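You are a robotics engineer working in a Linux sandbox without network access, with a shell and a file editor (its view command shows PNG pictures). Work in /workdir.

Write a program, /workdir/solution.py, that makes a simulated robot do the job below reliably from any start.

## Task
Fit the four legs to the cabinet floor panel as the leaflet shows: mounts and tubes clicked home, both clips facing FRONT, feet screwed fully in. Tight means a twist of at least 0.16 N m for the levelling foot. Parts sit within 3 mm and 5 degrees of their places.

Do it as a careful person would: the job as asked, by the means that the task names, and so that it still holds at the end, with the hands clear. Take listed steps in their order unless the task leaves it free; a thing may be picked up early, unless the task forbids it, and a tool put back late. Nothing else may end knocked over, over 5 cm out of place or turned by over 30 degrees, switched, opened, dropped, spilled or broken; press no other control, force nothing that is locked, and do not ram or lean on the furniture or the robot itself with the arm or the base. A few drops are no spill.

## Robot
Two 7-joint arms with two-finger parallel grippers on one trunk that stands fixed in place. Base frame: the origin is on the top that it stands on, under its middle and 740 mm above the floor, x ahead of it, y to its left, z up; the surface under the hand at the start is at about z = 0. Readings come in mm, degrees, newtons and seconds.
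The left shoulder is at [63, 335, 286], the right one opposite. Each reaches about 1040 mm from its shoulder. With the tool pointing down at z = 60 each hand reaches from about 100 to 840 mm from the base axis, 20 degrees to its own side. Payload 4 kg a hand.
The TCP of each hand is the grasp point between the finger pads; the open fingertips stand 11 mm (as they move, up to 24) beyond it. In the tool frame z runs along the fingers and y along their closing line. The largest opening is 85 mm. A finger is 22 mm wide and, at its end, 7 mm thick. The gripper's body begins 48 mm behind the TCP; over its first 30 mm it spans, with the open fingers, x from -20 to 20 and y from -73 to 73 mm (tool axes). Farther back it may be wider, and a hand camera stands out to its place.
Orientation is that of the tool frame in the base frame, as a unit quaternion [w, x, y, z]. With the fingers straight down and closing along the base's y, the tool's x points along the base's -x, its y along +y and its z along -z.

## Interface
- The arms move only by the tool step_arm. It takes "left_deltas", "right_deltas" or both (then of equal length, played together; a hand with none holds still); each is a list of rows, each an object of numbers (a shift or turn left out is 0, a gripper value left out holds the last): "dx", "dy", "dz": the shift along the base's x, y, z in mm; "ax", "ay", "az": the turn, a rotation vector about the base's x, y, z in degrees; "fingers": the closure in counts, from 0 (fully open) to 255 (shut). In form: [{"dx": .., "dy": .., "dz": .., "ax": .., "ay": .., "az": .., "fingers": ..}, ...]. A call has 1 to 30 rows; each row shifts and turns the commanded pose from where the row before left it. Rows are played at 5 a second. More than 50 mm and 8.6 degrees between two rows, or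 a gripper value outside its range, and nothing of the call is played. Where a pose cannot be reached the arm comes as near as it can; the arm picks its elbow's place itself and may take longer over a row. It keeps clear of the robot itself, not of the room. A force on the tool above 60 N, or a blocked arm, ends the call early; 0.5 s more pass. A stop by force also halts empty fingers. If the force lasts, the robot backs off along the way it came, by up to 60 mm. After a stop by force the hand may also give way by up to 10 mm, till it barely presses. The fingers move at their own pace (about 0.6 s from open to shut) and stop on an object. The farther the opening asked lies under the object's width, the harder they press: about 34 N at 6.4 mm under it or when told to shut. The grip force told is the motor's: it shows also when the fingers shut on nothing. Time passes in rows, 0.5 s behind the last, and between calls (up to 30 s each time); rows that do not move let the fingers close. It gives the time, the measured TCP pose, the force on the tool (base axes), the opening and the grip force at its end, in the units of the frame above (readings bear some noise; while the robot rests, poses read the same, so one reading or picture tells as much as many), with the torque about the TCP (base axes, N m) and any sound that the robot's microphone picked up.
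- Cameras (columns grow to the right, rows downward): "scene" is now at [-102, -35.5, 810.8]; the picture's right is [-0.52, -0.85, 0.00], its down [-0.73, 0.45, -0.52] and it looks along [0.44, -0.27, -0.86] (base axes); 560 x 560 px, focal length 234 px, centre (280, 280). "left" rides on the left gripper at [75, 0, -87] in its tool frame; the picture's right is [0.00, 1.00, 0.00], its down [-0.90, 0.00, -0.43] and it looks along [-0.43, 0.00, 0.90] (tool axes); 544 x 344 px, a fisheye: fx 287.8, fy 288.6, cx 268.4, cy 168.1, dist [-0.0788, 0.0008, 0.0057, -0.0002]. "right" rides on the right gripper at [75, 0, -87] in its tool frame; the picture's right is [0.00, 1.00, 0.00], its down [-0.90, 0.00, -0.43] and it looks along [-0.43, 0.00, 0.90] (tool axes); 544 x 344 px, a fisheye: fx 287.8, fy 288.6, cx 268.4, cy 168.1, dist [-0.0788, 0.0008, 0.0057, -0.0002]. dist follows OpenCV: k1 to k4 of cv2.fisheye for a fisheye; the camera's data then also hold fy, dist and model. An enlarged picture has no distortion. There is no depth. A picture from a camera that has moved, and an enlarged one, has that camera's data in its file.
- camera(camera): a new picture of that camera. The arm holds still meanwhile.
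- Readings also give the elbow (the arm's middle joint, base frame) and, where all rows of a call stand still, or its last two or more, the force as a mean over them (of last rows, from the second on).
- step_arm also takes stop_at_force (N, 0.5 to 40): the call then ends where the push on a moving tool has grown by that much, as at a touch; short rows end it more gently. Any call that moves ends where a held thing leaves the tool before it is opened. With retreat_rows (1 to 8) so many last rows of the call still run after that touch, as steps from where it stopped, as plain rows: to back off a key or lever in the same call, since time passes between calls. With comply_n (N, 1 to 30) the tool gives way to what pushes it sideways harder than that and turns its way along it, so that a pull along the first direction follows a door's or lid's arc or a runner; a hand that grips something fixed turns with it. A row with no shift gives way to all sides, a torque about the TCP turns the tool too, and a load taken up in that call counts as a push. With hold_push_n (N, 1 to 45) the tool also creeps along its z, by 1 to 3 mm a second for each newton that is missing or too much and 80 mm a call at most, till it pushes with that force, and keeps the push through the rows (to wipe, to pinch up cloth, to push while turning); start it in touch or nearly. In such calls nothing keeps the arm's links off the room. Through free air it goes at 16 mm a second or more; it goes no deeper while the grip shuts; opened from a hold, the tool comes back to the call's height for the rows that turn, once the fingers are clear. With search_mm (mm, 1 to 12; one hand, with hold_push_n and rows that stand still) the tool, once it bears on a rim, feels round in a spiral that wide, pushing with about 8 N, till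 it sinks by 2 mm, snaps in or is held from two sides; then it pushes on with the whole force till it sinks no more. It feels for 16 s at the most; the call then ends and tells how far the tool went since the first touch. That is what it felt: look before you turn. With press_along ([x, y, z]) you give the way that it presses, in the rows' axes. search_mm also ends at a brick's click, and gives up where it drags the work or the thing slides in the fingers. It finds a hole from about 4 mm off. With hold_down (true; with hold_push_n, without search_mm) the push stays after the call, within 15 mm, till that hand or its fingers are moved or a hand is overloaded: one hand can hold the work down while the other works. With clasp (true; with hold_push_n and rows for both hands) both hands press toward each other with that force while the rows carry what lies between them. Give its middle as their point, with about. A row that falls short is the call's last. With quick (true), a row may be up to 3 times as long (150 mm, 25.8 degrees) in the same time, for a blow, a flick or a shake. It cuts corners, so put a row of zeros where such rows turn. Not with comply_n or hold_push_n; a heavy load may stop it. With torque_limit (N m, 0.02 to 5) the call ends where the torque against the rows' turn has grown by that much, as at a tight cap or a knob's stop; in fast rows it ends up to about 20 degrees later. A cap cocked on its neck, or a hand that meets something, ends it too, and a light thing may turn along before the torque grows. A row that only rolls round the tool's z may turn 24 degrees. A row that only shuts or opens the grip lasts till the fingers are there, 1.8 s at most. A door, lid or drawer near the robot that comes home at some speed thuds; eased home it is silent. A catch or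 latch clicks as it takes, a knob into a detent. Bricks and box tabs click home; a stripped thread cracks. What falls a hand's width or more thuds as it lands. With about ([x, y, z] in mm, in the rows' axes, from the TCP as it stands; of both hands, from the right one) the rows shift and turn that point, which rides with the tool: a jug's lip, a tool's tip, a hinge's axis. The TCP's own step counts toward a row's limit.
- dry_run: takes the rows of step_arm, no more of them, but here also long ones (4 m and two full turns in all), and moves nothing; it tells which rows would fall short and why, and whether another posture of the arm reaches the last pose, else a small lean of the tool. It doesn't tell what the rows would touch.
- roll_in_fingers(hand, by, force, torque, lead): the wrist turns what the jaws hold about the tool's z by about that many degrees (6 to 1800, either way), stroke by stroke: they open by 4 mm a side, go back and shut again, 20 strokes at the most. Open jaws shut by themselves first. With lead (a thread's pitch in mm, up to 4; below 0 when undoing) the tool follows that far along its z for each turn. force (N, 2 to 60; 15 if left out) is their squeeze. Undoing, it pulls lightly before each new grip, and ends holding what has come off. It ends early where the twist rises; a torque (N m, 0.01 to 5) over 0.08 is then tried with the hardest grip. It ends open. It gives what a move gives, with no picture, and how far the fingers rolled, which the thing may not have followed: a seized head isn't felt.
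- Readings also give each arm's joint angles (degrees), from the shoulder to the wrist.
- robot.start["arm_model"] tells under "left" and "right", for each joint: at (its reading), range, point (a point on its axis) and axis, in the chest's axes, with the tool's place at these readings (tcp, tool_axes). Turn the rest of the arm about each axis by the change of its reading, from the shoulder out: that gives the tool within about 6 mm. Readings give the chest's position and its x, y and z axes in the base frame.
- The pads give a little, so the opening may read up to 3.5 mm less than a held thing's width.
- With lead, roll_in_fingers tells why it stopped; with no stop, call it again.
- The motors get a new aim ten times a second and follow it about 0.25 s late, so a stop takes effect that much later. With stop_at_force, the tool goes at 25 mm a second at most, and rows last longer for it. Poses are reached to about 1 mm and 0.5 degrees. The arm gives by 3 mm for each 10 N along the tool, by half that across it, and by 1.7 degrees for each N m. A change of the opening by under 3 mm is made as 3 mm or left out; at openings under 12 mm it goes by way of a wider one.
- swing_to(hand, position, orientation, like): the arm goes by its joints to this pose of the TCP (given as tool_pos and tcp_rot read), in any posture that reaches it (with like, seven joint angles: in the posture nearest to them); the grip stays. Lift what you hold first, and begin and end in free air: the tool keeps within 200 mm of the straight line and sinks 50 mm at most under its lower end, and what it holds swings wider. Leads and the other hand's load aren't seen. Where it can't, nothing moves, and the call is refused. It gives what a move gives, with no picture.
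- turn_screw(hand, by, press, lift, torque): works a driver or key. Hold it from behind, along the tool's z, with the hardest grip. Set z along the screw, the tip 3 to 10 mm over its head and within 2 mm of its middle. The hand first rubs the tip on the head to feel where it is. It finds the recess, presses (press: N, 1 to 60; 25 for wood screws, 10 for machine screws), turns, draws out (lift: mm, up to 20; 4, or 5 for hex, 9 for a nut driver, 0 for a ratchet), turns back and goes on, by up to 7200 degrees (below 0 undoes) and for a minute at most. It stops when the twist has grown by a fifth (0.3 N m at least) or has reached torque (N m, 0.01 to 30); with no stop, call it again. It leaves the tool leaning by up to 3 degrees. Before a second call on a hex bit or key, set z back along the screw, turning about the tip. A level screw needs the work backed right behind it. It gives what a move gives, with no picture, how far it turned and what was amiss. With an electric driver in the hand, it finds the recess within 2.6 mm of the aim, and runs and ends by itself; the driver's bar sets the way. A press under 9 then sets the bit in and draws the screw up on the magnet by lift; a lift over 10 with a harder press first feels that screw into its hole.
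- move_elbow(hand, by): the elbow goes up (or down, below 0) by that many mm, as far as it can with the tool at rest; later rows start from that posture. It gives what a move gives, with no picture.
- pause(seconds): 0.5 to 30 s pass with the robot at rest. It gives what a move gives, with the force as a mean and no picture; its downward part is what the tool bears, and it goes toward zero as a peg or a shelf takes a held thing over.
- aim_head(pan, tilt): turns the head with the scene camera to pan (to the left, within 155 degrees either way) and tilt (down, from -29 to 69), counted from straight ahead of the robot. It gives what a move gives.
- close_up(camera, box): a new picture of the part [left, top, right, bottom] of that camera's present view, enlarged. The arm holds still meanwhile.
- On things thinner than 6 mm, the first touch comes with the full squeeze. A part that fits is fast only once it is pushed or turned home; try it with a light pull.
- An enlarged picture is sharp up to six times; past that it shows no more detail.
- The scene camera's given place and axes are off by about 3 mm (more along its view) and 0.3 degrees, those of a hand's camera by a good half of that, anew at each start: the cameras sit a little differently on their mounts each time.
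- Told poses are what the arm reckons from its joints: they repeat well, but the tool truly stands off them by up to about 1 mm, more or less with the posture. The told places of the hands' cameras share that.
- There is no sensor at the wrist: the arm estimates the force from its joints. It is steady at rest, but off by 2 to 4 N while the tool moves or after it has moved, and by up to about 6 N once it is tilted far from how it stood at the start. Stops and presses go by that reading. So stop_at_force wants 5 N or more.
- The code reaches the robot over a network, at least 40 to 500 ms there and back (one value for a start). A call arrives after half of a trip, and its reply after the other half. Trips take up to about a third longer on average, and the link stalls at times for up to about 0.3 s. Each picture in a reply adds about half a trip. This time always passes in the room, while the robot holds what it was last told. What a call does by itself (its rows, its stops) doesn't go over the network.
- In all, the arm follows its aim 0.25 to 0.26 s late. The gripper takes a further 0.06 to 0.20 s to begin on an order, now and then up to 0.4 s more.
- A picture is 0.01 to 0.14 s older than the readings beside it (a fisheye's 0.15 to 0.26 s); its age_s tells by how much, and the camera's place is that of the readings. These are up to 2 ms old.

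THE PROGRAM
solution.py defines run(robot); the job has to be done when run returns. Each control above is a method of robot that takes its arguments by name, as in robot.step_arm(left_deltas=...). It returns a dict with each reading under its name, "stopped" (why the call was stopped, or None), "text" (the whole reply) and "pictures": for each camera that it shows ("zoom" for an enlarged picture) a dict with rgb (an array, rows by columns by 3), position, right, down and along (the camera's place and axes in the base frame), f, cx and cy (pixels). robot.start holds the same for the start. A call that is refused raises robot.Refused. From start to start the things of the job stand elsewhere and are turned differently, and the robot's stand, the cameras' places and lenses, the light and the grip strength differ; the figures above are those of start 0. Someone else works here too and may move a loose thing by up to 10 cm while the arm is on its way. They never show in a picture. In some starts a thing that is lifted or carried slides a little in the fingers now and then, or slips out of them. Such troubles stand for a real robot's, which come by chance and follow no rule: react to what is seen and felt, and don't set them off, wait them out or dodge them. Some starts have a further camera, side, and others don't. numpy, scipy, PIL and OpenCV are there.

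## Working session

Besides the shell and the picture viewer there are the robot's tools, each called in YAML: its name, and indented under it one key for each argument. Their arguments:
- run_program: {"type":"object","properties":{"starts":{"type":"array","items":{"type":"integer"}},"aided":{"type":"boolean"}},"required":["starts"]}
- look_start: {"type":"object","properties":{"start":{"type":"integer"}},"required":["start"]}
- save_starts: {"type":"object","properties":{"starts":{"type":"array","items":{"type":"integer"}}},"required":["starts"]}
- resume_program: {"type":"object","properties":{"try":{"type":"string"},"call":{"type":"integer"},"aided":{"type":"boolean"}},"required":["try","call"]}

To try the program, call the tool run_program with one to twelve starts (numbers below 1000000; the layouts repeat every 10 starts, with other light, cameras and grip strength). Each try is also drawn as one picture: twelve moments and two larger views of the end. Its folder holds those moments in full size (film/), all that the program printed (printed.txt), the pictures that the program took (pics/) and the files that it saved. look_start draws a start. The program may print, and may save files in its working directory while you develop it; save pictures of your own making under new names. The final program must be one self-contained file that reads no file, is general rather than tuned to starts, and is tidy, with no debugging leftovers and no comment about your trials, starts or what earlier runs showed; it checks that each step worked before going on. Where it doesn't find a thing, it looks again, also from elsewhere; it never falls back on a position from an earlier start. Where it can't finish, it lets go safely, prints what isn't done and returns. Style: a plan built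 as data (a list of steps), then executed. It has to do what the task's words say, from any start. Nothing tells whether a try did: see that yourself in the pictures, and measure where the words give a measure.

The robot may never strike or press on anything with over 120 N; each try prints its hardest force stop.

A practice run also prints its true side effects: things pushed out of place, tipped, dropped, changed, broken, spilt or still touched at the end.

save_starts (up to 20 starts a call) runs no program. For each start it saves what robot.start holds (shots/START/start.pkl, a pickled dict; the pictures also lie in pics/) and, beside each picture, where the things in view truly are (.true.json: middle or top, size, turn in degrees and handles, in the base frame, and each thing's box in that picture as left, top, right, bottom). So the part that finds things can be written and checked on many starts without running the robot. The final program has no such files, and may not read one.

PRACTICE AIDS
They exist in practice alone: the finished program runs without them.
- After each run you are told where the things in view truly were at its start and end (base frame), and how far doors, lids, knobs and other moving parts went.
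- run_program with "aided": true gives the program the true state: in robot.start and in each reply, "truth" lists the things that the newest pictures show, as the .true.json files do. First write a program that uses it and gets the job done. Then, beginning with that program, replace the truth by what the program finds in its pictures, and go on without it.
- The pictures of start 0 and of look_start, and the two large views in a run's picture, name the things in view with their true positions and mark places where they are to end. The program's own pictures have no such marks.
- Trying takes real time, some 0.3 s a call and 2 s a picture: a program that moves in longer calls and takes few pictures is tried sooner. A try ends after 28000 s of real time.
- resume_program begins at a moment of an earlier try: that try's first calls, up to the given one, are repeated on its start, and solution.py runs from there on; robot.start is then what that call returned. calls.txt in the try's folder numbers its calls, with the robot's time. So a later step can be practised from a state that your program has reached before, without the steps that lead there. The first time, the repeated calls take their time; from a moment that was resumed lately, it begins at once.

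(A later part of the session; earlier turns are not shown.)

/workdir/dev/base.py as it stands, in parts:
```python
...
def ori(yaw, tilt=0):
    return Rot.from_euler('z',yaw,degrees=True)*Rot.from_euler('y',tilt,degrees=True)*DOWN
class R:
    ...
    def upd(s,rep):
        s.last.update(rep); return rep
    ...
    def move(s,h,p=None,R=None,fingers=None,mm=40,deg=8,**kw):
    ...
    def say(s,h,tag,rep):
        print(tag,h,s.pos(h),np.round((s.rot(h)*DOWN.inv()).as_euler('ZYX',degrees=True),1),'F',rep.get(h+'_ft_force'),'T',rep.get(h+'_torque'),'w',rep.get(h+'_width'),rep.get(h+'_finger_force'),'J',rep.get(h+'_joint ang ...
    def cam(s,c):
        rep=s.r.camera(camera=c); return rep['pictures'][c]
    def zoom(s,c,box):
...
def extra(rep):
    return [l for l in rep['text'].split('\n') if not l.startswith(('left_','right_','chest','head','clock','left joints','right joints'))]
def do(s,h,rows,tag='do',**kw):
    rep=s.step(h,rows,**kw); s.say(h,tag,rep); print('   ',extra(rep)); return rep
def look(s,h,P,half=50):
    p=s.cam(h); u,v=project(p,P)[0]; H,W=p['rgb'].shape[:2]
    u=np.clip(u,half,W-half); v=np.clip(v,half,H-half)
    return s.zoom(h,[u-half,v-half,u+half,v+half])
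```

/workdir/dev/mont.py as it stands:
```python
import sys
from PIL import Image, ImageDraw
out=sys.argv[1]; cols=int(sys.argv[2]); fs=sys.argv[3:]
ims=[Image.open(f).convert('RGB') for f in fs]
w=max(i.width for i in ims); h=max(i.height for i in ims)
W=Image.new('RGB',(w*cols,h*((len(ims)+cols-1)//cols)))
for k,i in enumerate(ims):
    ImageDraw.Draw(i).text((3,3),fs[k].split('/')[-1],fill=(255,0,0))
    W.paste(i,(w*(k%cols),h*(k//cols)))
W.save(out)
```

resume_program:
  try: "runs/005_start2"
  call: 38
  aided: true

```text
start 2: the program ran to its end; ended at 175 s after 60 calls; force stops 0; side effects: none; picture: runs/006_start2/film.png
truly, at the start (base frame, mm): toe kick clip middle [474.0, 140.0, 14.0], turned -79.0 degrees; toe kick clip middle [538.0, 238.0, 14.0], turned -77.0 degrees; leg mount middle [376.0, 174.0, 28.0], turned -2.0 degrees; leg tube middle [456.0, -325.0, 55.0], turned -96.0 degrees; levelling foot middle [589.0, -360.0, 22.0], turned 108.0 degrees; leg mount middle [379.0, 254.0, 28.0], turned -2.0 degrees; leg tube middle [377.0, -316.0, 55.0], turned -96.0 degrees; levelling foot middle [368.0, -396.0, 30.0], turned -96.0 degrees; leg mount middle [262.0, 178.0, 28.0], turned -2.0 degrees; leg tube middle [297.0, -308.0, 55.0], turned -96.0 degrees; levelling foot middle [289.0, -387.0, 30.0], turned -96.0 degrees; leg mount middle [265.0, 258.0, 28.0], turned -2.0 degrees; leg tube middle [218.0, -300.0, 55.0], turned -96.0 degrees; levelling foot middle [209.0, -379.0, 30.0], turned -96.0 degrees; leaflet middle [642.0, -33.0, 133.0], turned -91.0 degrees; cabinet floor panel middle [370.0, -80.0, 10.0], turned -90.0 degrees
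truly, at the end (base frame, mm): toe kick clip middle [291.0, 16.0, 63.0], turned -95.0 degrees; toe kick clip middle [538.0, 238.0, 14.0], turned -77.0 degrees; leg mount middle [295.0, 16.0, 29.0], turned 89.0 degrees; leg tube middle [456.0, -325.0, 55.0], turned -96.0 degrees; levelling foot middle [589.0, -360.0, 22.0], turned 108.0 degrees; leg mount middle [379.0, 254.0, 28.0], turned -2.0 degrees; leg tube middle [377.0, -316.0, 55.0], turned -96.0 degrees; levelling foot middle [368.0, -396.0, 30.0], turned -96.0 degrees; leg mount middle [262.0, 178.0, 28.0], turned -2.0 degrees; leg tube middle [295.0, 16.0, 74.0], turned -1.0 degrees; levelling foot middle [295.0, 16.0, 124.0], turned -95.0 degrees; leg mount middle [265.0, 258.0, 28.0], turned -2.0 degrees; leg tube middle [218.0, -300.0, 55.0], turned -96.0 degrees; levelling foot middle [209.0, -379.0, 30.0], turned -96.0 degrees; cabinet floor panel middle [370.0, -80.0, 10.0], turned -90.0 degrees; drilled board middle [320.0, 216.0, 10.0], turned -92.0 degrees
0.2] F [0.5, 3.0, 8.6] T [0.0, 0.07, 0.18] w 42.4 27.1 J [36.8, 25.6, -21.7, 110.1, 12.5, 46.5, 115.2] stop None t 87.5 {}
    []
open left [296.6  14.8 141.6] [-0.5  0.2 -0.2] F [-0.3, 1.1, 1.9] T [-0.06, 0.08, 0.21] w 65.2 0.2 J [36.6, 25.7, -21.8, 110.1, 12.4, 46.5, 115.3] stop None t 89.5 {}
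    []
move left [293.9  15.6 218.1] [-0.5 -0.  -0.3] F [0.8, 0.1, 2.9] T [0.06, 0.11, 0.07] w 65.2 0.0 J [34.0, 18.7, -24.8, 103.5, 8.7, 59.4, 118.4] stop None t 90.5 {}
move left [349.3 250.  249.5] [45.4  0.4  0.2] F [-0.1, 2.3, 2.7] T [-0.28, 0.09, 0.22] w 65.2 0.1 J [7.5, 3.5, -7.9, 114.3, 0.3, 62.5, 119.1] stop None t 93.1 {}
move right [ 288.2 -387.4  150.2] [-179.8   -0.2   -0.2] F [1.6, 1.9, -0.9] T [-0.46, 0.34, 0.07] w 75.6 0.1 J [-19.4, 5.6, -5.2, 135.6, 0.6, 39.1, 14.0] stop None t 96.5 {}
move right [ 288.9 -386.6   57. ] [179.5   0.2   0.5] F [2.3, 0.7, -0.2] T [-0.28, 0.33, -0.06] w 75.6 0.1 J [-15.0, 23.1, -1.6, 144.1, 4.6, 12.5, 8.6] stop None t 98.6 {}
grip right [ 288.8 -386.5   57.4] [179.7   0.3   0.5] F [2.4, 0.7, -0.4] T [-0.28, 0.34, -0.07] w 51.6 27.1 J [-14.8, 23.0, -1.5, 144.2, 4.6, 12.5, 8.5] stop None t 100.3 {}
    []
move right [ 288.8 -387.3  220.7] [-1.799e+02 -2.000e-01 -1.000e-01] F [0.5, 1.4, -1.7] T [-0.34, 0.15, -0.03] w 51.6 27.6 J [-18.9, -3.1, -4.2, 127.1, -0.3, 56.2, 15.0] stop None t 102.8 {}
move right [294.8  14.2 219.6] [-1.799e+02 -1.000e-01 -0.000e+00] F [1.4, 1.4, -0.9] T [-0.31, 0.2, -0.04] w 51.6 27.7 J [30.4, 23.8, -35.0, 98.4, 15.0, 62.6, -70.0] stop None t 106.5 {}
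move right [295.2  15.7 172.4] [-1.8e+02  3.0e-01  1.0e-01] F [0.6, 1.0, -0.8] T [-0.32, 0.12, -0.01] w 51.6 27.4 J [32.8, 27.3, -32.7, 102.9, 18.1, 54.9, -73.1] stop None t 107.8 {}
do right [295.2  14.8 157.5] [179.9   0.2   0.3] F [-0.6, 0.3, 1.2] T [-0.49, 0.0, -0.03] w 51.6 27.4 J [33.5, 28.6, -31.8, 104.1, 18.9, 52.8, -73.9] stop stopped in row 10 (right hand): the force on the tool changed by as much as was asked; the commanded pose now lies on the row's line, as far along as the tool got t 111.2 {'heard': 'pop'}
    ['heard: pop', "stopped in row 10 (right hand): the force on the tool changed by as much as was asked; the commanded pose now lies on the row's line, as far along as the tool got"]
roll right [294.   15.8 151.8] [-179.9    0.3   -0.2] F [-0.1, 0.3, 0.2] T [-0.3, -0.08, -0.02] w 75.1 0.1 J [70.4, 25.5, 20.1, 106.5, -10.9, 49.5, -45.0] stop None t 174.2 {'fingers rolled': 720.0, 'strokes': 6}
['fingers rolled: 720.0', 'strokes: 6']
```

```bash
cd /workdir; sed 's/ J \[[^]]*\]//' runs/006_start2/printed.txt | cut -c1-200 | head -36; ls runs/006_start2/pics/*zoom*.png; python3 dev/mont.py pics/m.png 4 $(ls runs/006_start2/pics/*zoom*.png | tail -16)
```

```text
do right [294.9  15.6 102.8] [-1.797e+02  1.000e-01 -1.000e-01] F [-1.1, 0.4, 12.6] T [-0.45, 0.24, 0.08] w 34.0 28.1 stop None t 58.2 {'heard': 'snap'}
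    ['heard: snap']
do right [295.   15.8 102.8] [-179.5    0.2    0. ] F [-2.2, -1.9, 20.7] T [-0.48, 0.26, 0.07] w 34.0 27.3 stop None t 59.9 {}
    []
do right [295.1  15.9 102.7] [-1.795e+02  3.000e-01 -1.000e-01] F [-5.1, -3.9, 29.5] T [-0.46, 0.26, 0.05] w 34.0 27.2 stop None t 61.5 {}
    []
do right [294.5  15.2 102.7] [-1.795e+02  2.000e-01 -1.000e-01] F [0.2, 1.9, -1.3] T [-0.42, 0.07, 0.08] w 34.0 28.0 stop stopped in row 2 (right hand): the force on the tool changed by as much as was
    ["stopped in row 2 (right hand): the force on the tool changed by as much as was asked; the commanded pose now lies on the row's line, as far along as the tool got"]
open right [295.6  14.9 102.7] [-1.8e+02  1.0e-01  3.0e-01] F [-0.7, 2.4, -2.4] T [-0.48, -0.09, 0.06] w 58.8 0.0 stop None t 63.5 {}
    []
move right [294.   14.5 220.9] [-180.     0.2    0.2] F [1.5, 1.1, -2.7] T [-0.27, 0.36, 0.04] w 58.8 0.1 stop None t 64.7 {}
move right [ 350.8 -300.   248.5] [89.8 -0.  -0.2] F [0.3, 1.8, -0.8] T [-0.4, 0.04, -0.05] w 58.8 0.0 stop None t 67.9 {}
move left [476.3 140.4 149.9] [11.   0.2 -0.1] F [1.4, 0.7, 3.4] T [0.01, 0.19, 0.2] w 65.5 0.0 stop None t 69.7 {}
move left [475.8 140.6  29.5] [11.1  0.  -0.1] F [-2.3, 2.4, 0.5] T [-0.23, -0.22, 0.28] w 65.5 0.1 stop None t 72.0 {}
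grip left [476.3 140.4  29.7] [11.1 -0.2  0.1] F [-0.3, 1.5, 0.9] T [-0.2, 0.01, 0.21] w 42.4 16.5 stop None t 73.8 {}
    []
grip left [476.2 140.4  29.8] [11.1 -0.1 -0. ] F [-0.5, 1.5, 0.9] T [-0.19, -0.01, 0.21] w 42.4 27.1 stop None t 75.5 {}
    []
move left [476.4 140.6 180.9] [11.1 -0.2 -0. ] F [1.0, 1.9, 2.1] T [-0.05, 0.11, 0.09] w 42.4 27.0 stop None t 77.7 {}
move left [294.7  15.1 180.1] [-0.  -0.1  0.2] F [-0.3, 0.3, 3.0] T [0.07, 0.03, 0.15] w 42.4 27.5 stop None t 80.3 {}
move left [295.3  15.2 152.1] [-0.3  0.2 -0.2] F [-0.1, 2.0, 2.0] T [-0.25, 0.16, 0.14] w 42.4 26.7 stop None t 81.3 {}
do left [295.6  15.  147.6] [-0.3  0.2 -0.2] F [-0.4, 2.1, 3.0] T [-0.28, 0.12, 0.16] w 42.4 27.1 stop stopped in row 4 (left hand): the force on the tool changed by as much as was asked; the commande
    ["stopped in row 4 (left hand): the force on the tool changed by as much as was asked; the commanded pose now lies on the row's line, as far along as the tool got"]
do left [295.9  15.1 146.6] [-0.3  0.1 -0.2] F [0.6, 2.0, 1.3] T [-0.28, 0.23, 0.1] w 42.4 27.0 stop stopped in row 3 (left hand): the force on the tool changed by as much as was asked; the commanded 
    ["stopped in row 3 (left hand): the force on the tool changed by as much as was asked; the commanded pose now lies on the row's line, as far along as the tool got"]
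do left [296.9  14.7 142. ] [-0.5 -0.  -0.2] F [0.5, 3.0, 8.6] T [0.0, 0.07, 0.18] w 42.4 27.1 stop None t 87.5 {}
    []
open left [296.6  14.8 141.6] [-0.5  0.2 -0.2] F [-0.3, 1.1, 1.9] T [-0.06, 0.08, 0.21] w 65.2 0.2 stop None t 89.5 {}
    []
move left [293.9  15.6 218.1] [-0.5 -0.  -0.3] F [0.8, 0.1, 2.9] T [0.06, 0.11, 0.07] w 65.2 0.0 stop None t 90.5 {}
move left [349.3 250.  249.5] [45.4  0.4  0.2] F [-0.1, 2.3, 2.7] T [-0.28, 0.09, 0.22] w 65.2 0.1 stop None t 93.1 {}
move right [ 288.2 -387.4  150.2] [-179.8   -0.2   -0.2] F [1.6, 1.9, -0.9] T [-0.46, 0.34, 0.07] w 75.6 0.1 stop None t 96.5 {}
move right [ 288.9 -386.6   57. ] [179.5   0.2   0.5] F [2.3, 0.7, -0.2] T [-0.28, 0.33, -0.06] w 75.6 0.1 stop None t 98.6 {}
grip right [ 288.8 -386.5   57.4] [179.7   0.3   0.5] F [2.4, 0.7, -0.4] T [-0.28, 0.34, -0.07] w 51.6 27.1 stop None t 100.3 {}
    []
move right [ 288.8 -387.3  220.7] [-1.799e+02 -2.000e-01 -1.000e-01] F [0.5, 1.4, -1.7] T [-0.34, 0.15, -0.03] w 51.6 27.6 stop None t 102.8 {}
runs/006_start2/pics/060_zoom.png
runs/006_start2/pics/065_zoom.png
runs/006_start2/pics/069_zoom.png
runs/006_start2/pics/074_zoom.png
runs/006_start2/pics/077_zoom.png
runs/006_start2/pics/080_zoom.png
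runs/006_start2/pics/082_zoom.png
runs/006_start2/pics/085_zoom.png
runs/006_start2/pics/090_zoom.png
runs/006_start2/pics/093_zoom.png
runs/006_start2/pics/096_zoom.png
runs/006_start2/pics/102_zoom.png
runs/006_start2/pics/107_zoom.png
runs/006_start2/pics/109_zoom.png
runs/006_start2/pics/112_zoom.png
runs/006_start2/pics/116_zoom.png
```

View /workdir/pics/m.png

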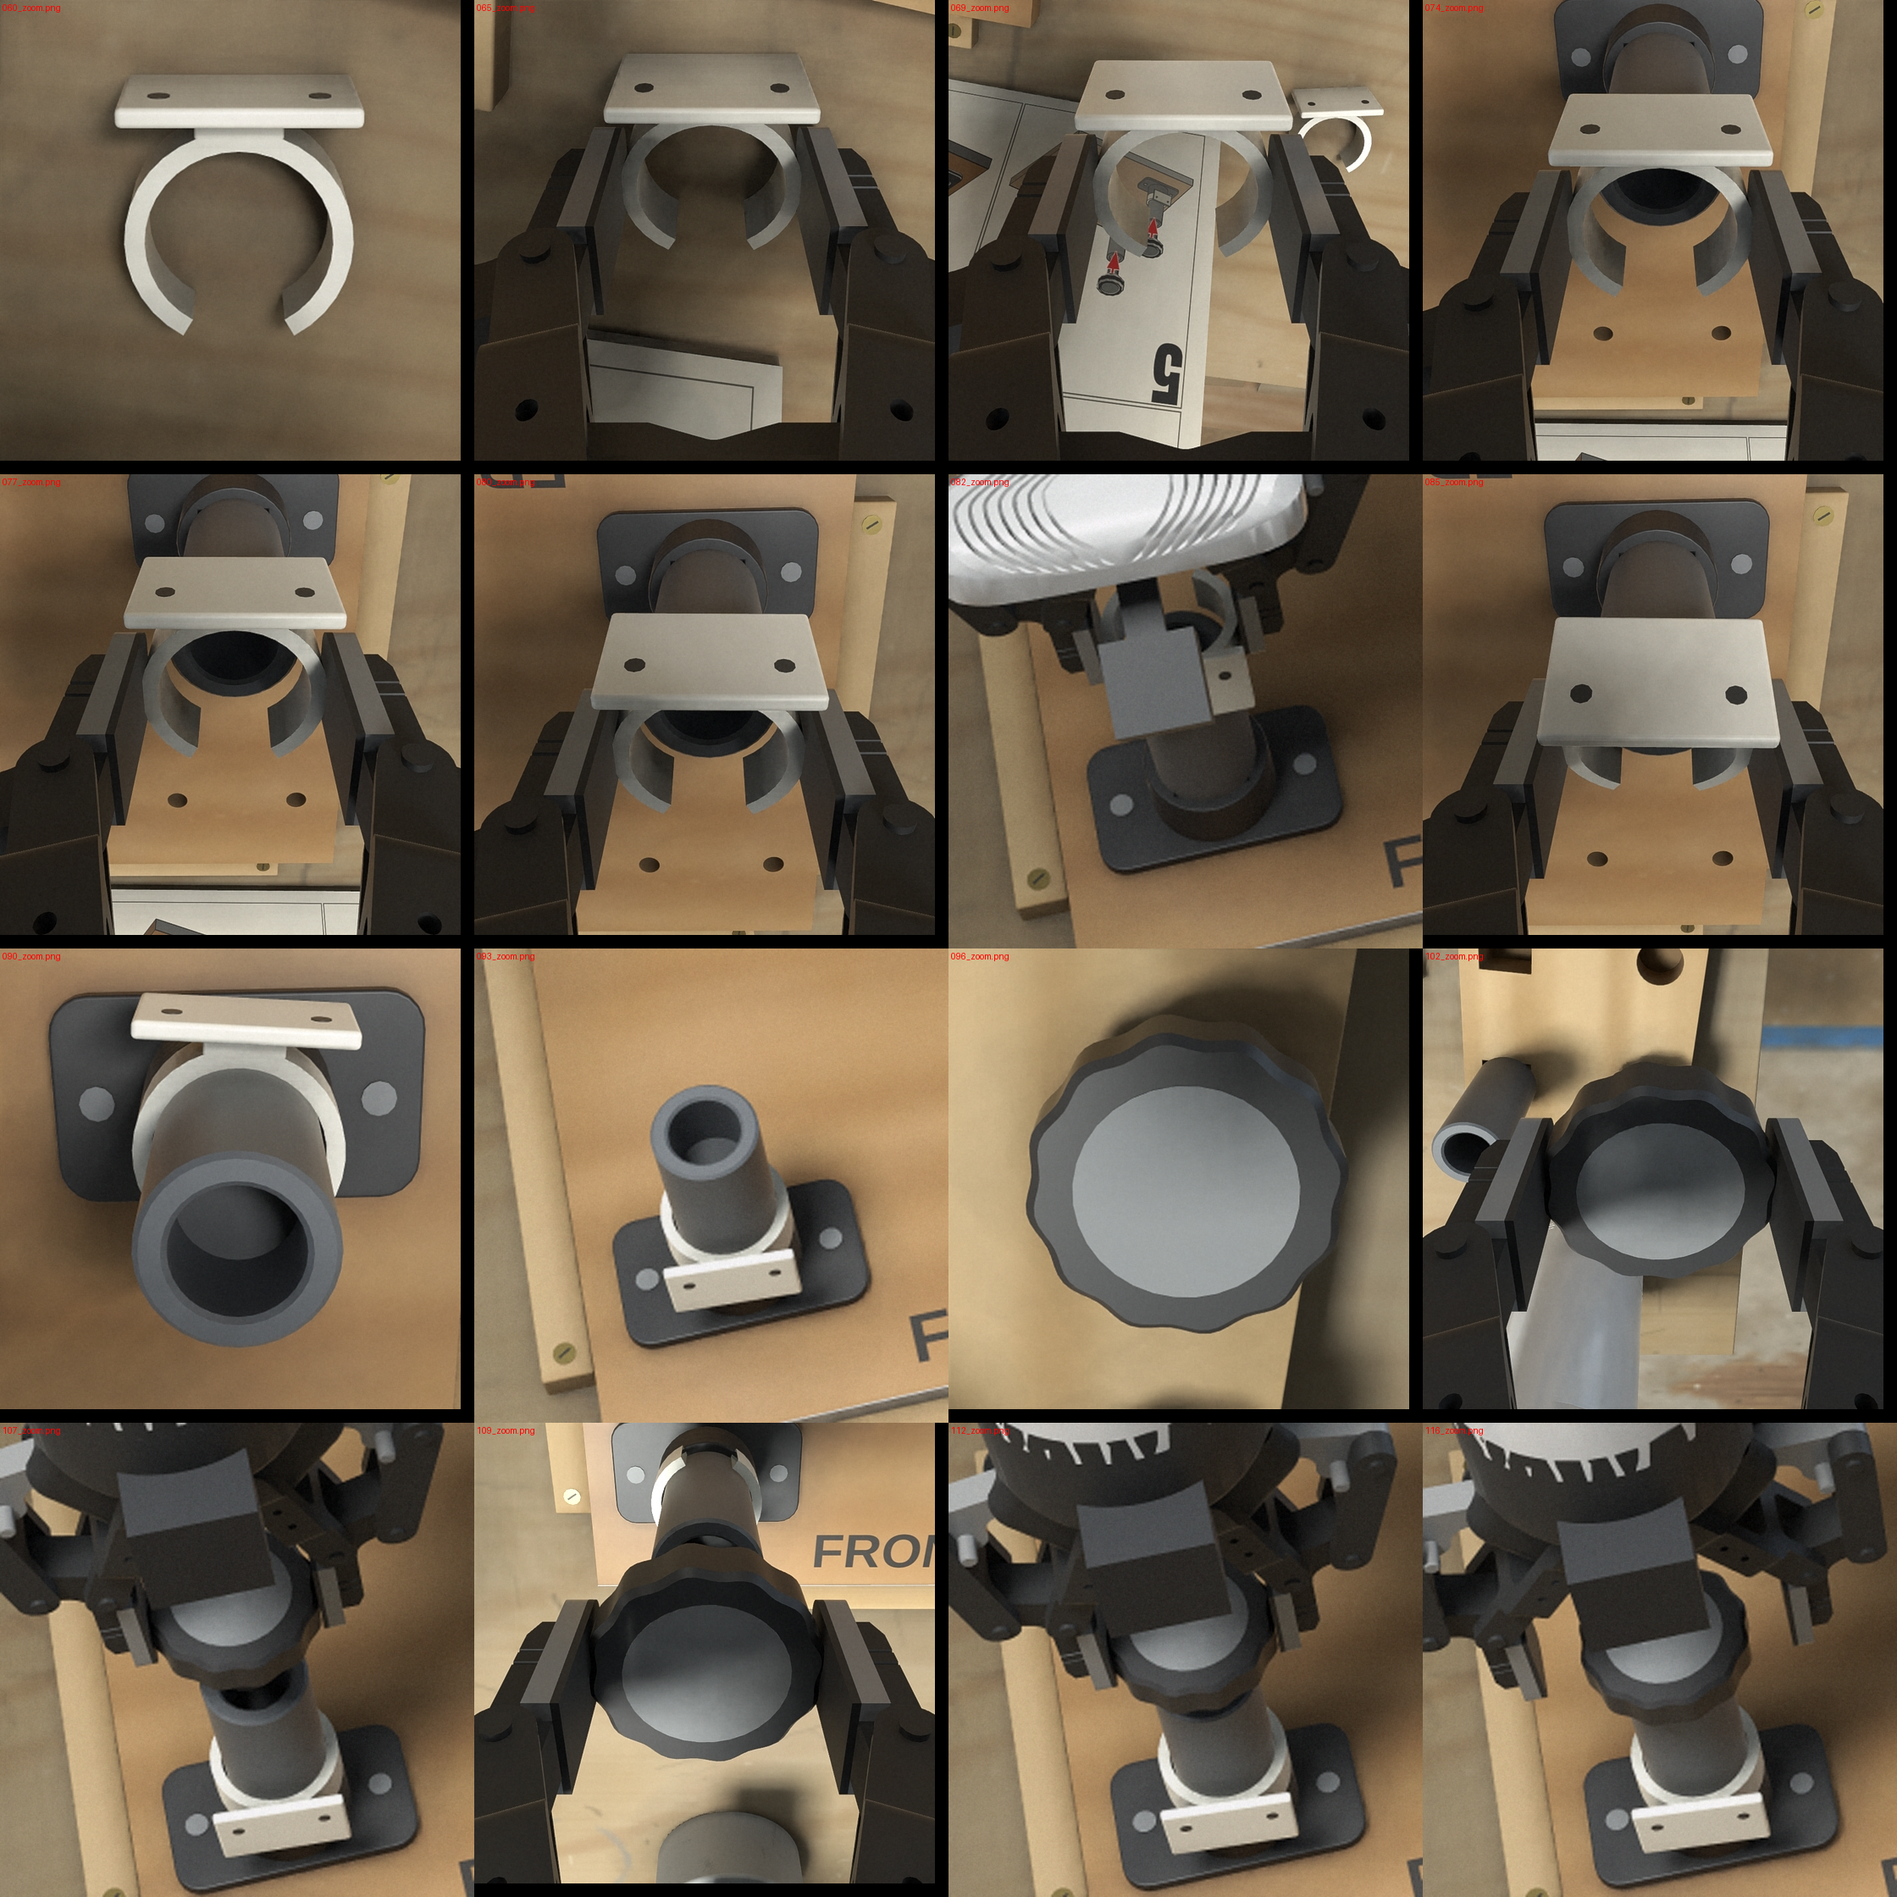

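```bash
cd /workdir; tail -22 runs/006_start2/calls.txt; cat >> dev/base.py <<'EOF'
def tr(s,P,r=40):
    print('    truth',[(t['name'][-5:],t['centre'],t['yaw'],t['tilt'],t['foot_top_z']) for t in s.last.get('truth',[]) if np.hypot(t['centre'][0]-P[0],t['centre'][1]-P[1])<r])
EOF
sed -i "s/rep=s.r.camera(camera=c); return/rep=s.upd(s.r.camera(camera=c)); return/" dev/base.py
cat dev/base.py > solution.py; cat >> solution.py <<'EOF'
np.set_printoptions(suppress=True,precision=1)
def run(robot):
    s=R(robot)
    P=[295,15]
    s.cam('scene'); tr(s,P)
    s.move('left',[330,290,150],ori(-90+360,-60)*Rot.from_euler('z',0,degrees=True)) if False else None
    rep=s.upd(robot.swing_to(hand='left',position=[300,200,110],orientation=list(np.roll(ori(-90,-65).as_quat(),1))))
    s.say('left','swing',rep)
    look(s,'left',[295,15,130],40)
    look(s,'left',[295,15,40],40); tr(s,P)
    for k in range(14):
        do(s,'right',[{'dz':-1.5},{},{}]); tr(s,P)
        if s.last['right_ft_force'][2]>6: break
    look(s,'left',[295,15,130],40)
    look(s,'left',[295,15,40],40); tr(s,P)
EOF
```

```text
77 93.2 s camera
78 93.4 s close_up
79 96.5 s step_arm
80 96.7 s camera
81 96.9 s close_up
82 98.6 s step_arm
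83 100.3 s step_arm
84 102.8 s step_arm
85 102.9 s camera
86 103.0 s close_up
87 106.5 s step_arm
88 107.8 s step_arm
89 107.9 s camera
90 108.1 s close_up
91 108.3 s camera
92 108.5 s close_up
93 111.2 s step_arm
94 111.3 s camera
95 111.5 s close_up
96 174.2 s roll_in_fingers
97 174.3 s camera
98 174.5 s close_up
```

resume_program:
  try: "runs/006_start2"
  call: 88
  aided: true

```text
start 2: the program ran to its end; ended at 131 s after 22 calls; force stops 0; side effects: cl foot is still touched; picture: runs/007_start2/film.png
truly, at the start (base frame, mm): toe kick clip middle [474.0, 140.0, 14.0], turned -79.0 degrees; toe kick clip middle [538.0, 238.0, 14.0], turned -77.0 degrees; leg mount middle [376.0, 174.0, 28.0], turned -2.0 degrees; leg tube middle [456.0, -325.0, 55.0], turned -96.0 degrees; levelling foot middle [589.0, -360.0, 22.0], turned 108.0 degrees; leg mount middle [379.0, 254.0, 28.0], turned -2.0 degrees; leg tube middle [377.0, -316.0, 55.0], turned -96.0 degrees; levelling foot middle [368.0, -396.0, 30.0], turned -96.0 degrees; leg mount middle [262.0, 178.0, 28.0], turned -2.0 degrees; leg tube middle [297.0, -308.0, 55.0], turned -96.0 degrees; levelling foot middle [289.0, -387.0, 30.0], turned -96.0 degrees; leg mount middle [265.0, 258.0, 28.0], turned -2.0 degrees; leg tube middle [218.0, -300.0, 55.0], turned -96.0 degrees; levelling foot middle [209.0, -379.0, 30.0], turned -96.0 degrees; leaflet middle [642.0, -33.0, 133.0], turned -91.0 degrees; cabinet floor panel middle [370.0, -80.0, 10.0], turned -90.0 degrees
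truly, at the end (base frame, mm): toe kick clip middle [291.0, 16.0, 62.0], turned -94.0 degrees; toe kick clip middle [538.0, 238.0, 14.0], turned -77.0 degrees; leg mount middle [296.0, 16.0, 28.0], turned 90.0 degrees; leg tube middle [456.0, -325.0, 55.0], turned -96.0 degrees; levelling foot middle [589.0, -360.0, 22.0], turned 108.0 degrees; leg mount middle [379.0, 254.0, 28.0], turned -2.0 degrees; leg tube middle [377.0, -316.0, 55.0], turned -96.0 degrees; levelling foot middle [368.0, -396.0, 30.0], turned -96.0 degrees; leg mount middle [262.0, 178.0, 28.0], turned -2.0 degrees; leg tube middle [296.0, 15.0, 73.0], turned 0.0 degrees; levelling foot middle [296.0, 15.0, 131.0], turned -96.0 degrees; leg mount middle [265.0, 258.0, 28.0], turned -2.0 degrees; leg tube middle [218.0, -300.0, 55.0], turned -96.0 degrees; levelling foot middle [209.0, -379.0, 30.0], turned -96.0 degrees; drilled board middle [320.0, 216.0, 10.0], turned -92.0 degrees; cabinet floor panel middle [370.0, -80.0, 10.0], turned -90.0 degrees
8.0, 48.0]), (' tube', [294.0, 15.0, 73.0], 1.0, 0, [28.0, 118.0]), (' foot', [295.0, 15.0, 135.0], -96.0, 1, [112.0, 158.0])]
do right [294.8  14.7 160.9] [-180.     0.3    0.1] F [-0.3, 0.6, -1.0] T [-0.35, 0.15, -0.06] w 51.6 27.4 J [33.1, 28.2, -32.1, 104.1, 18.7, 52.9, -73.6] stop None t 125.1 {}
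    []
    truth [(' clip', [290.0, 16.0, 62.0], -93.0, 0, [48.0, 76.0]), ('mount', [294.0, 15.0, 28.0], 91.0, 0, [8.0, 48.0]), (' tube', [294.0, 15.0, 73.0], 1.0, 0, [28.0, 118.0]), (' foot', [295.0, 15.0, 134.0], -96.0, 1, [111.0, 157.0])]
do right [294.5  14.7 158.6] [-180.     0.3    0. ] F [-0.1, 1.5, -0.4] T [-0.39, 0.13, -0.07] w 51.6 27.4 J [33.3, 28.4, -32.0, 104.3, 18.9, 52.5, -73.8] stop None t 126.3 {}
    []
    truth [(' clip', [290.0, 16.0, 62.0], -93.0, 0, [48.0, 76.0]), ('mount', [294.0, 15.0, 28.0], 91.0, 0, [8.0, 48.0]), (' tube', [294.0, 15.0, 73.0], 1.0, 0, [28.0, 118.0]), (' foot', [295.0, 15.0, 132.0], -96.0, 1, [109.0, 155.0])]
do right [295.4  14.7 157.8] [-180.     0.3    0.2] F [-0.3, 1.7, -1.6] T [-0.49, -0.03, -0.14] w 51.6 27.7 J [33.4, 28.6, -31.9, 104.2, 19.0, 52.7, -73.9] stop None t 127.6 {'heard': 'pop'}
    ['heard: pop']
    truth [(' clip', [291.0, 16.0, 62.0], -94.0, 0, [48.0, 77.0]), ('mount', [295.0, 15.0, 28.0], 90.0, 0, [8.0, 49.0]), (' tube', [296.0, 15.0, 74.0], 0.0, 0, [29.0, 119.0]), (' foot', [296.0, 15.0, 131.0], -96.0, 0, [109.0, 153.0])]
do right [295.4  15.1 157.5] [179.9   0.3   0.3] F [-0.6, 0.0, 5.0] T [-0.53, 0.07, -0.08] w 51.6 27.6 J [33.5, 28.6, -31.8, 104.1, 19.1, 52.6, -74.0] stop None t 128.9 {'heard': 'snap'}
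    ['heard: snap']
    truth [(' clip', [291.0, 16.0, 62.0], -94.0, 0, [48.0, 76.0]), ('mount', [296.0, 16.0, 28.0], 90.0, 0, [8.0, 48.0]), (' tube', [296.0, 15.0, 73.0], 0.0, 0, [28.0, 118.0]), (' foot', [296.0, 15.0, 131.0], -96.0, 0, [108.0, 153.0])]
do right [295.4  15.2 157.4] [179.9   0.3   0.2] F [-0.9, -0.5, 6.9] T [-0.52, 0.08, -0.08] w 51.6 27.7 J [33.5, 28.6, -31.8, 104.2, 19.1, 52.6, -74.0] stop None t 130.1 {}
    []
    truth [(' clip', [291.0, 16.0, 62.0], -94.0, 0, [48.0, 76.0]), ('mount', [296.0, 16.0, 28.0], 90.0, 0, [8.0, 48.0]), (' tube', [296.0, 15.0, 73.0], 0.0, 0, [28.0, 118.0]), (' foot', [296.0, 15.0, 131.0], -96.0, 0, [108.0, 153.0])]
    truth [(' clip', [291.0, 16.0, 62.0], -94.0, 0, [48.0, 76.0]), ('mount', [296.0, 16.0, 28.0], 90.0, 0, [8.0, 48.0]), (' tube', [296.0, 15.0, 73.0], 0.0, 0, [28.0, 118.0]), (' foot', [296.0, 15.0, 131.0], -96.0, 0, [108.0, 153.0])]
```

```bash
cd /workdir; sed 's/ J \[[^]]*\]//' runs/007_start2/printed.txt | grep -v '^    \[\]' | cut -c1-260 | head -18;  python3 dev/mont.py pics/m.png 2 $(ls runs/007_start2/pics/*zoom*.png | tail -16)
```

```text
    truth [(' clip', [290.0, 16.0, 62.0], -93.0, 0, [48.0, 76.0]), ('mount', [294.0, 15.0, 28.0], 91.0, 0, [8.0, 48.0]), (' tube', [294.0, 15.0, 73.0], 1.0, 0, [28.0, 118.0]), (' foot', [295.0, 16.0, 146.0], -96.0, 1, [123.0, 168.0])]
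swing left [299.9 199.9 110.1] [-90.  -64.8   0. ] F [0.9, -1.7, 2.9] T [0.67, 0.42, -0.06] w 65.2 0.1 stop None t 114.6 {}
    truth [(' clip', [290.0, 16.0, 62.0], -93.0, 0, [48.0, 76.0]), ('mount', [294.0, 15.0, 28.0], 91.0, 0, [8.0, 48.0]), (' tube', [294.0, 15.0, 73.0], 1.0, 0, [28.0, 118.0]), (' foot', [296.0, 16.0, 146.0], -96.0, 1, [123.0, 169.0])]
do right [295.2  15.  171.4] [-180.     0.5    0.1] F [1.3, 0.5, -1.0] T [-0.26, 0.27, -0.02] w 51.6 27.5 stop None t 116.6 {}
    truth [(' clip', [290.0, 16.0, 62.0], -93.0, 0, [48.0, 76.0]), ('mount', [294.0, 15.0, 28.0], 91.0, 0, [8.0, 48.0]), (' tube', [294.0, 15.0, 73.0], 1.0, 0, [28.0, 118.0]), (' foot', [295.0, 16.0, 144.0], -96.0, 1, [121.0, 167.0])]
do right [295.   15.2 169.3] [-180.     0.3    0.1] F [1.2, 0.5, -0.8] T [-0.26, 0.26, -0.06] w 51.6 27.8 stop None t 117.8 {}
    truth [(' clip', [290.0, 16.0, 62.0], -93.0, 0, [48.0, 76.0]), ('mount', [294.0, 15.0, 28.0], 91.0, 0, [8.0, 48.0]), (' tube', [294.0, 15.0, 73.0], 1.0, 0, [28.0, 118.0]), (' foot', [295.0, 16.0, 143.0], -96.0, 1, [120.0, 166.0])]
do right [295.3  15.2 168.1] [-180.     0.3    0.1] F [1.1, 0.8, -0.5] T [-0.31, 0.23, -0.05] w 51.6 27.3 stop None t 119.0 {}
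    truth [(' clip', [290.0, 16.0, 62.0], -93.0, 0, [48.0, 76.0]), ('mount', [294.0, 15.0, 28.0], 91.0, 0, [8.0, 48.0]), (' tube', [294.0, 15.0, 73.0], 1.0, 0, [28.0, 118.0]), (' foot', [295.0, 16.0, 141.0], -96.0, 1, [118.0, 164.0])]
do right [295.2  15.3 166. ] [-180.     0.3    0.1] F [0.3, 0.0, -0.7] T [-0.18, 0.07, -0.01] w 51.6 28.1 stop None t 120.2 {}
    truth [(' clip', [290.0, 16.0, 62.0], -93.0, 0, [48.0, 76.0]), ('mount', [294.0, 15.0, 28.0], 91.0, 0, [8.0, 48.0]), (' tube', [294.0, 15.0, 73.0], 1.0, 0, [28.0, 118.0]), (' foot', [295.0, 16.0, 139.0], -96.0, 1, [116.0, 162.0])]
do right [295.3  15.3 165. ] [-180.     0.3    0.1] F [-0.2, 0.5, -0.2] T [-0.32, 0.05, -0.02] w 51.6 27.8 stop None t 121.5 {}
    truth [(' clip', [290.0, 16.0, 62.0], -93.0, 0, [48.0, 76.0]), ('mount', [294.0, 15.0, 28.0], 91.0, 0, [8.0, 48.0]), (' tube', [294.0, 15.0, 73.0], 1.0, 0, [28.0, 118.0]), (' foot', [295.0, 16.0, 138.0], -96.0, 1, [115.0, 161.0])]
do right [294.9  15.2 163.2] [-180.     0.3    0.1] F [-0.6, 0.2, -0.5] T [-0.32, 0.08, -0.04] w 51.6 27.5 stop None t 122.7 {}
    truth [(' clip', [290.0, 16.0, 62.0], -93.0, 0, [48.0, 76.0]), ('mount', [294.0, 15.0, 28.0], 91.0, 0, [8.0, 48.0]), (' tube', [294.0, 15.0, 73.0], 1.0, 0, [28.0, 118.0]), (' foot', [295.0, 15.0, 136.0], -96.0, 1, [114.0, 159.0])]
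do right [295.   14.8 162.3] [-180.     0.1    0.1] F [-2.2, 0.8, -0.2] T [-0.36, 0.15, -0.04] w 51.6 27.3 stop None t 123.9 {}
    truth [(' clip', [290.0, 16.0, 62.0], -93.0, 0, [48.0, 76.0]), ('mount', [294.0, 15.0, 28.0], 91.0, 0, [8.0, 48.0]), (' tube', [294.0, 15.0, 73.0], 1.0, 0, [28.0, 118.0]), (' foot', [295.0, 15.0, 135.0], -96.0, 1, [112.0, 158.0])]
do right [294.8  14.7 160.9] [-180.     0.3    0.1] F [-0.3, 0.6, -1.0] T [-0.35, 0.15, -0.06] w 51.6 27.4 stop None t 125.1 {}
```

View /workdir/pics/m.png

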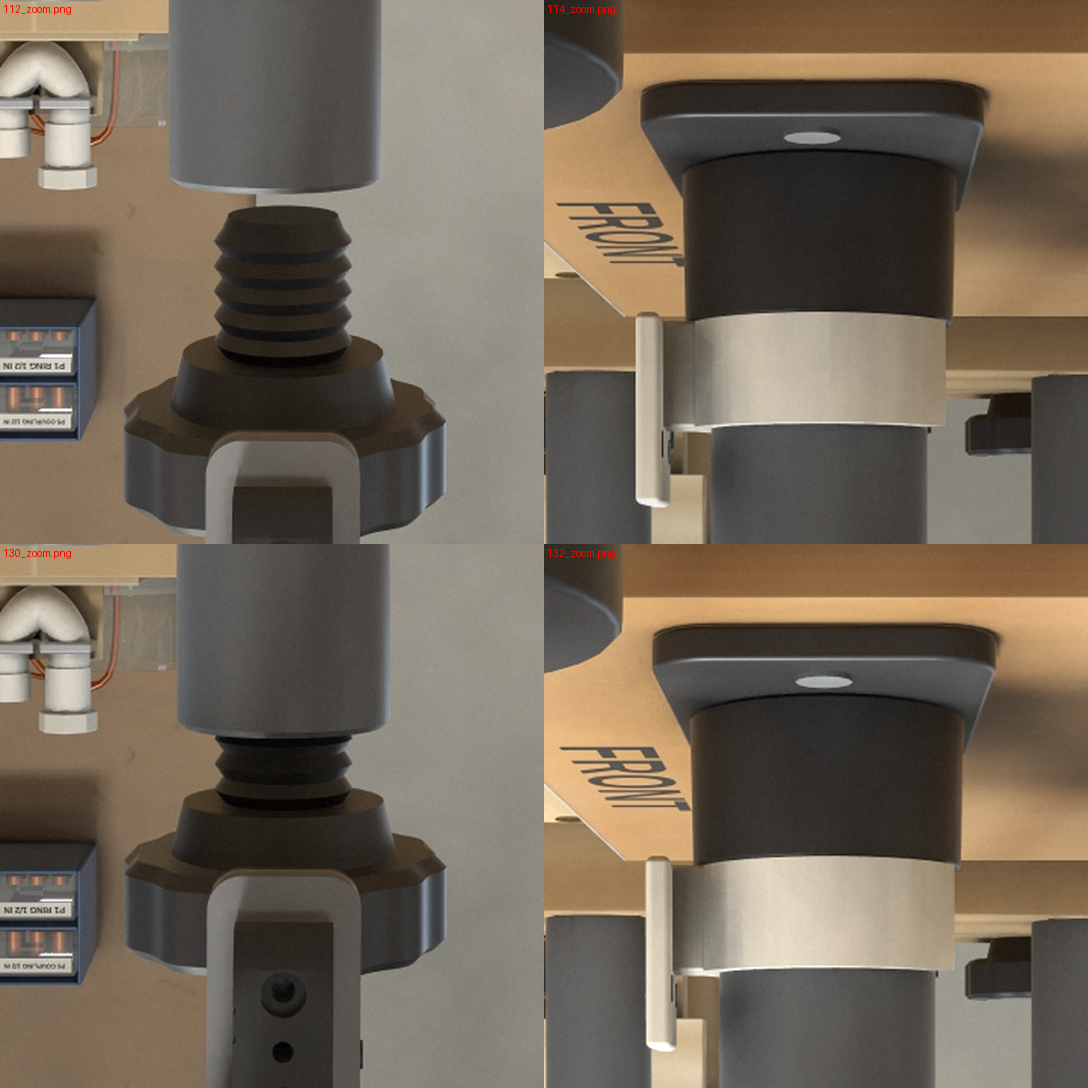

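```bash
cd /workdir; tail -3 runs/007_start2/calls.txt; cat dev/base.py > solution.py; cat >> solution.py <<'EOF'
np.set_printoptions(suppress=True,precision=1)
def run(robot):
    s=R(robot)
    P=[295,15]
    import time
    for k in range(2):
        t=time.time()
        rep=s.upd(robot.roll_in_fingers(hand='right',by=1500,force=15,torque=0.3,lead=4)); s.say('right','roll',rep); print(extra(rep),time.time()-t)
        look(s,'left',[295,15,130],40); tr(s,P)
    s.move('right',[295,15,200],fingers=255)
    s.move('right',[295,15,170])
    do(s,'right',[{'dz':-2}]*20,stop_at_force=6); tr(s,P)
    do(s,'right',[{}]*5,hold_push_n=25); tr(s,P)
    s.move('right',[295,15,200],fingers=0)
    look(s,'left',[295,15,130],40)
    look(s,'left',[295,15,40],40); tr(s,P)
EOF
```

```text
108 130.4 s close_up
109 130.6 s camera
110 130.8 s close_up
```

resume_program:
  try: "runs/007_start2"
  call: 110
  aided: true

```text
start 2: the program ran to its end; ended at 223 s after 15 calls; force stops 0; side effects: none; picture: runs/008_start2/film.png
truly, at the start (base frame, mm): toe kick clip middle [474.0, 140.0, 14.0], turned -79.0 degrees; toe kick clip middle [538.0, 238.0, 14.0], turned -77.0 degrees; leg mount middle [376.0, 174.0, 28.0], turned -2.0 degrees; leg tube middle [456.0, -325.0, 55.0], turned -96.0 degrees; levelling foot middle [589.0, -360.0, 22.0], turned 108.0 degrees; leg mount middle [379.0, 254.0, 28.0], turned -2.0 degrees; leg tube middle [377.0, -316.0, 55.0], turned -96.0 degrees; levelling foot middle [368.0, -396.0, 30.0], turned -96.0 degrees; leg mount middle [262.0, 178.0, 28.0], turned -2.0 degrees; leg tube middle [297.0, -308.0, 55.0], turned -96.0 degrees; levelling foot middle [289.0, -387.0, 30.0], turned -96.0 degrees; leg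 mount middle [265.0, 258.0, 28.0], turned -2.0 degrees; leg tube middle [218.0, -300.0, 55.0], turned -96.0 degrees; levelling foot middle [209.0, -379.0, 30.0], turned -96.0 degrees; leaflet middle [642.0, -33.0, 133.0], turned -91.0 degrees; cabinet floor panel middle [370.0, -80.0, 10.0], turned -90.0 degrees
truly, at the end (base frame, mm): toe kick clip middle [290.0, 16.0, 62.0], turned -96.0 degrees; toe kick clip middle [538.0, 238.0, 14.0], turned -77.0 degrees; leg mount middle [295.0, 15.0, 28.0], turned 89.0 degrees; leg tube middle [456.0, -325.0, 55.0], turned -96.0 degrees; levelling foot middle [589.0, -360.0, 22.0], turned 108.0 degrees; leg mount middle [379.0, 254.0, 28.0], turned -2.0 degrees; leg tube middle [377.0, -316.0, 55.0], turned -96.0 degrees; levelling foot middle [368.0, -396.0, 30.0], turned -96.0 degrees; leg mount middle [262.0, 178.0, 28.0], turned -2.0 degrees; leg tube middle [295.0, 15.0, 73.0], turned -2.0 degrees; levelling foot middle [295.0, 15.0, 119.0], turned -81.0 degrees; leg mount middle [265.0, 258.0, 28.0], turned -2.0 degrees; leg tube middle [218.0, -300.0, 55.0], turned -96.0 degrees; levelling foot middle [209.0, -379.0, 30.0], turned -96.0 degrees; drilled board middle [320.0, 216.0, 10.0], turned -92.0 degrees; cabinet floor panel middle [370.0, -80.0, 10.0], turned -90.0 degrees
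95.0, 15.0, 75.0], 1.0, 0, [30.0, 120.0]), (' foot', [295.0, 16.0, 129.0], -12.0, 0, [107.0, 152.0])]
roll right [294.6  14.9 148. ] [14.6 -0.3  0.2] F [-0.2, 1.4, -0.9] T [-0.44, -0.08, 0.01] w 75.1 0.0 J [101.4, 43.5, 74.4, 107.8, -46.5, 66.3, -175.2] stop None t 214.8 {'fingers rolled': 790.0, 'strokes': 5}
['fingers rolled: 790.0', 'strokes: 5'] 42.2480833530426
    truth [(' clip', [290.0, 16.0, 63.0], -96.0, 0, [49.0, 77.0]), ('mount', [295.0, 15.0, 29.0], 89.0, 0, [9.0, 49.0]), (' tube', [295.0, 15.0, 74.0], -2.0, 0, [29.0, 119.0]), (' foot', [295.0, 15.0, 120.0], -81.0, 0, [98.0, 142.0])]
move right [294.8  14.9 199.4] [14.6 -0.4  0.1] F [-0.3, 0.6, -1.5] T [-0.25, -0.04, -0.1] w 0.0 20.5 J [105.2, 43.5, 84.4, 103.4, -45.0, 76.1, -175.2] stop None t 216.8 {}
move right [295.8  15.3 169.6] [14.6 -0.5 -0.1] F [-0.5, 0.8, 0.1] T [-0.28, -0.05, -0.09] w 0.0 20.4 J [104.4, 48.3, 85.0, 106.0, -50.2, 75.3, -170.8] stop None t 217.6 {}
do right [295.7  15.2 166.2] [14.6 -0.5  0.1] F [1.1, 1.5, 1.0] T [-0.41, 0.17, -0.04] w 0.0 18.2 J [104.3, 48.4, 84.6, 106.4, -50.6, 74.8, -170.7] stop stopped in row 5 (right hand): the force on the tool changed by as much as was asked; the commanded pose now lies on the row's line, as far along as the tool got t 219.3 {}
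    ["stopped in row 5 (right hand): the force on the tool changed by as much as was asked; the commanded pose now lies on the row's line, as far along as the tool got"]
    truth [(' clip', [290.0, 16.0, 63.0], -96.0, 0, [49.0, 77.0]), ('mount', [295.0, 15.0, 29.0], 89.0, 0, [9.0, 49.0]), (' tube', [295.0, 15.0, 74.0], -2.0, 0, [29.0, 119.0]), (' foot', [295.0, 15.0, 120.0], -81.0, 0, [98.0, 142.0])]
do right [296.   15.8 164.6] [14.6 -0.3  0.3] F [-3.0, -1.3, 25.1] T [-0.6, 0.28, 0.03] w 0.0 17.8 J [103.9, 48.4, 84.2, 106.4, -50.8, 74.8, -170.4] stop None t 220.9 {}
    []
    truth [(' clip', [290.0, 16.0, 62.0], -96.0, 0, [48.0, 76.0]), ('mount', [295.0, 15.0, 28.0], 89.0, 0, [8.0, 48.0]), (' tube', [295.0, 16.0, 73.0], -2.0, 0, [28.0, 118.0]), (' foot', [295.0, 16.0, 119.0], -81.0, 0, [96.0, 141.0])]
move right [294.5  14.1 188.9] [14.5 -0.3  0.2] F [0.5, 0.5, -2.2] T [-0.18, 0.03, -0.06] w 85.2 0.1 J [105.4, 49.0, 89.6, 104.6, -50.3, 79.9, -170.0] stop None t 222.2 {}
    truth [(' clip', [290.0, 16.0, 62.0], -96.0, 0, [48.0, 76.0]), ('mount', [295.0, 15.0, 28.0], 89.0, 0, [8.0, 48.0]), (' tube', [295.0, 15.0, 73.0], -2.0, 0, [28.0, 118.0]), (' foot', [295.0, 15.0, 119.0], -81.0, 0, [96.0, 141.0])]
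```

```bash
cd /workdir; sed 's/ J \[[^]]*\]//' runs/008_start2/printed.txt | grep -v '^    \[\]' | cut -c1-400 | head -5;  python3 dev/mont.py pics/m.png 2 $(ls runs/008_start2/pics/*zoom*.png | tail -16)
```

```text
roll right [295.   15.6 155.7] [84.4 -0.1  0.5] F [0.5, 1.1, -1.2] T [-0.33, 0.07, -0.09] w 51.6 28.0 stop it has come off its thread and is still held t 151.6 {'heard': 'pop', 'fingers rolled': 276.0, 'strokes': 3}
['heard: pop', 'fingers rolled: 276.0', 'strokes: 3', 'stopped: it has come off its thread and is still held'] 12.145352840423584
    truth [(' clip', [291.0, 16.0, 64.0], -93.0, 0, [50.0, 78.0]), ('mount', [295.0, 15.0, 30.0], 91.0, 0, [10.0, 50.0]), (' tube', [295.0, 15.0, 75.0], 1.0, 0, [30.0, 120.0]), (' foot', [295.0, 16.0, 129.0], -12.0, 0, [107.0, 152.0])]
roll right [294.6  14.9 148. ] [14.6 -0.3  0.2] F [-0.2, 1.4, -0.9] T [-0.44, -0.08, 0.01] w 75.1 0.0 stop None t 214.8 {'fingers rolled': 790.0, 'strokes': 5}
['fingers rolled: 790.0', 'strokes: 5'] 42.2480833530426
```

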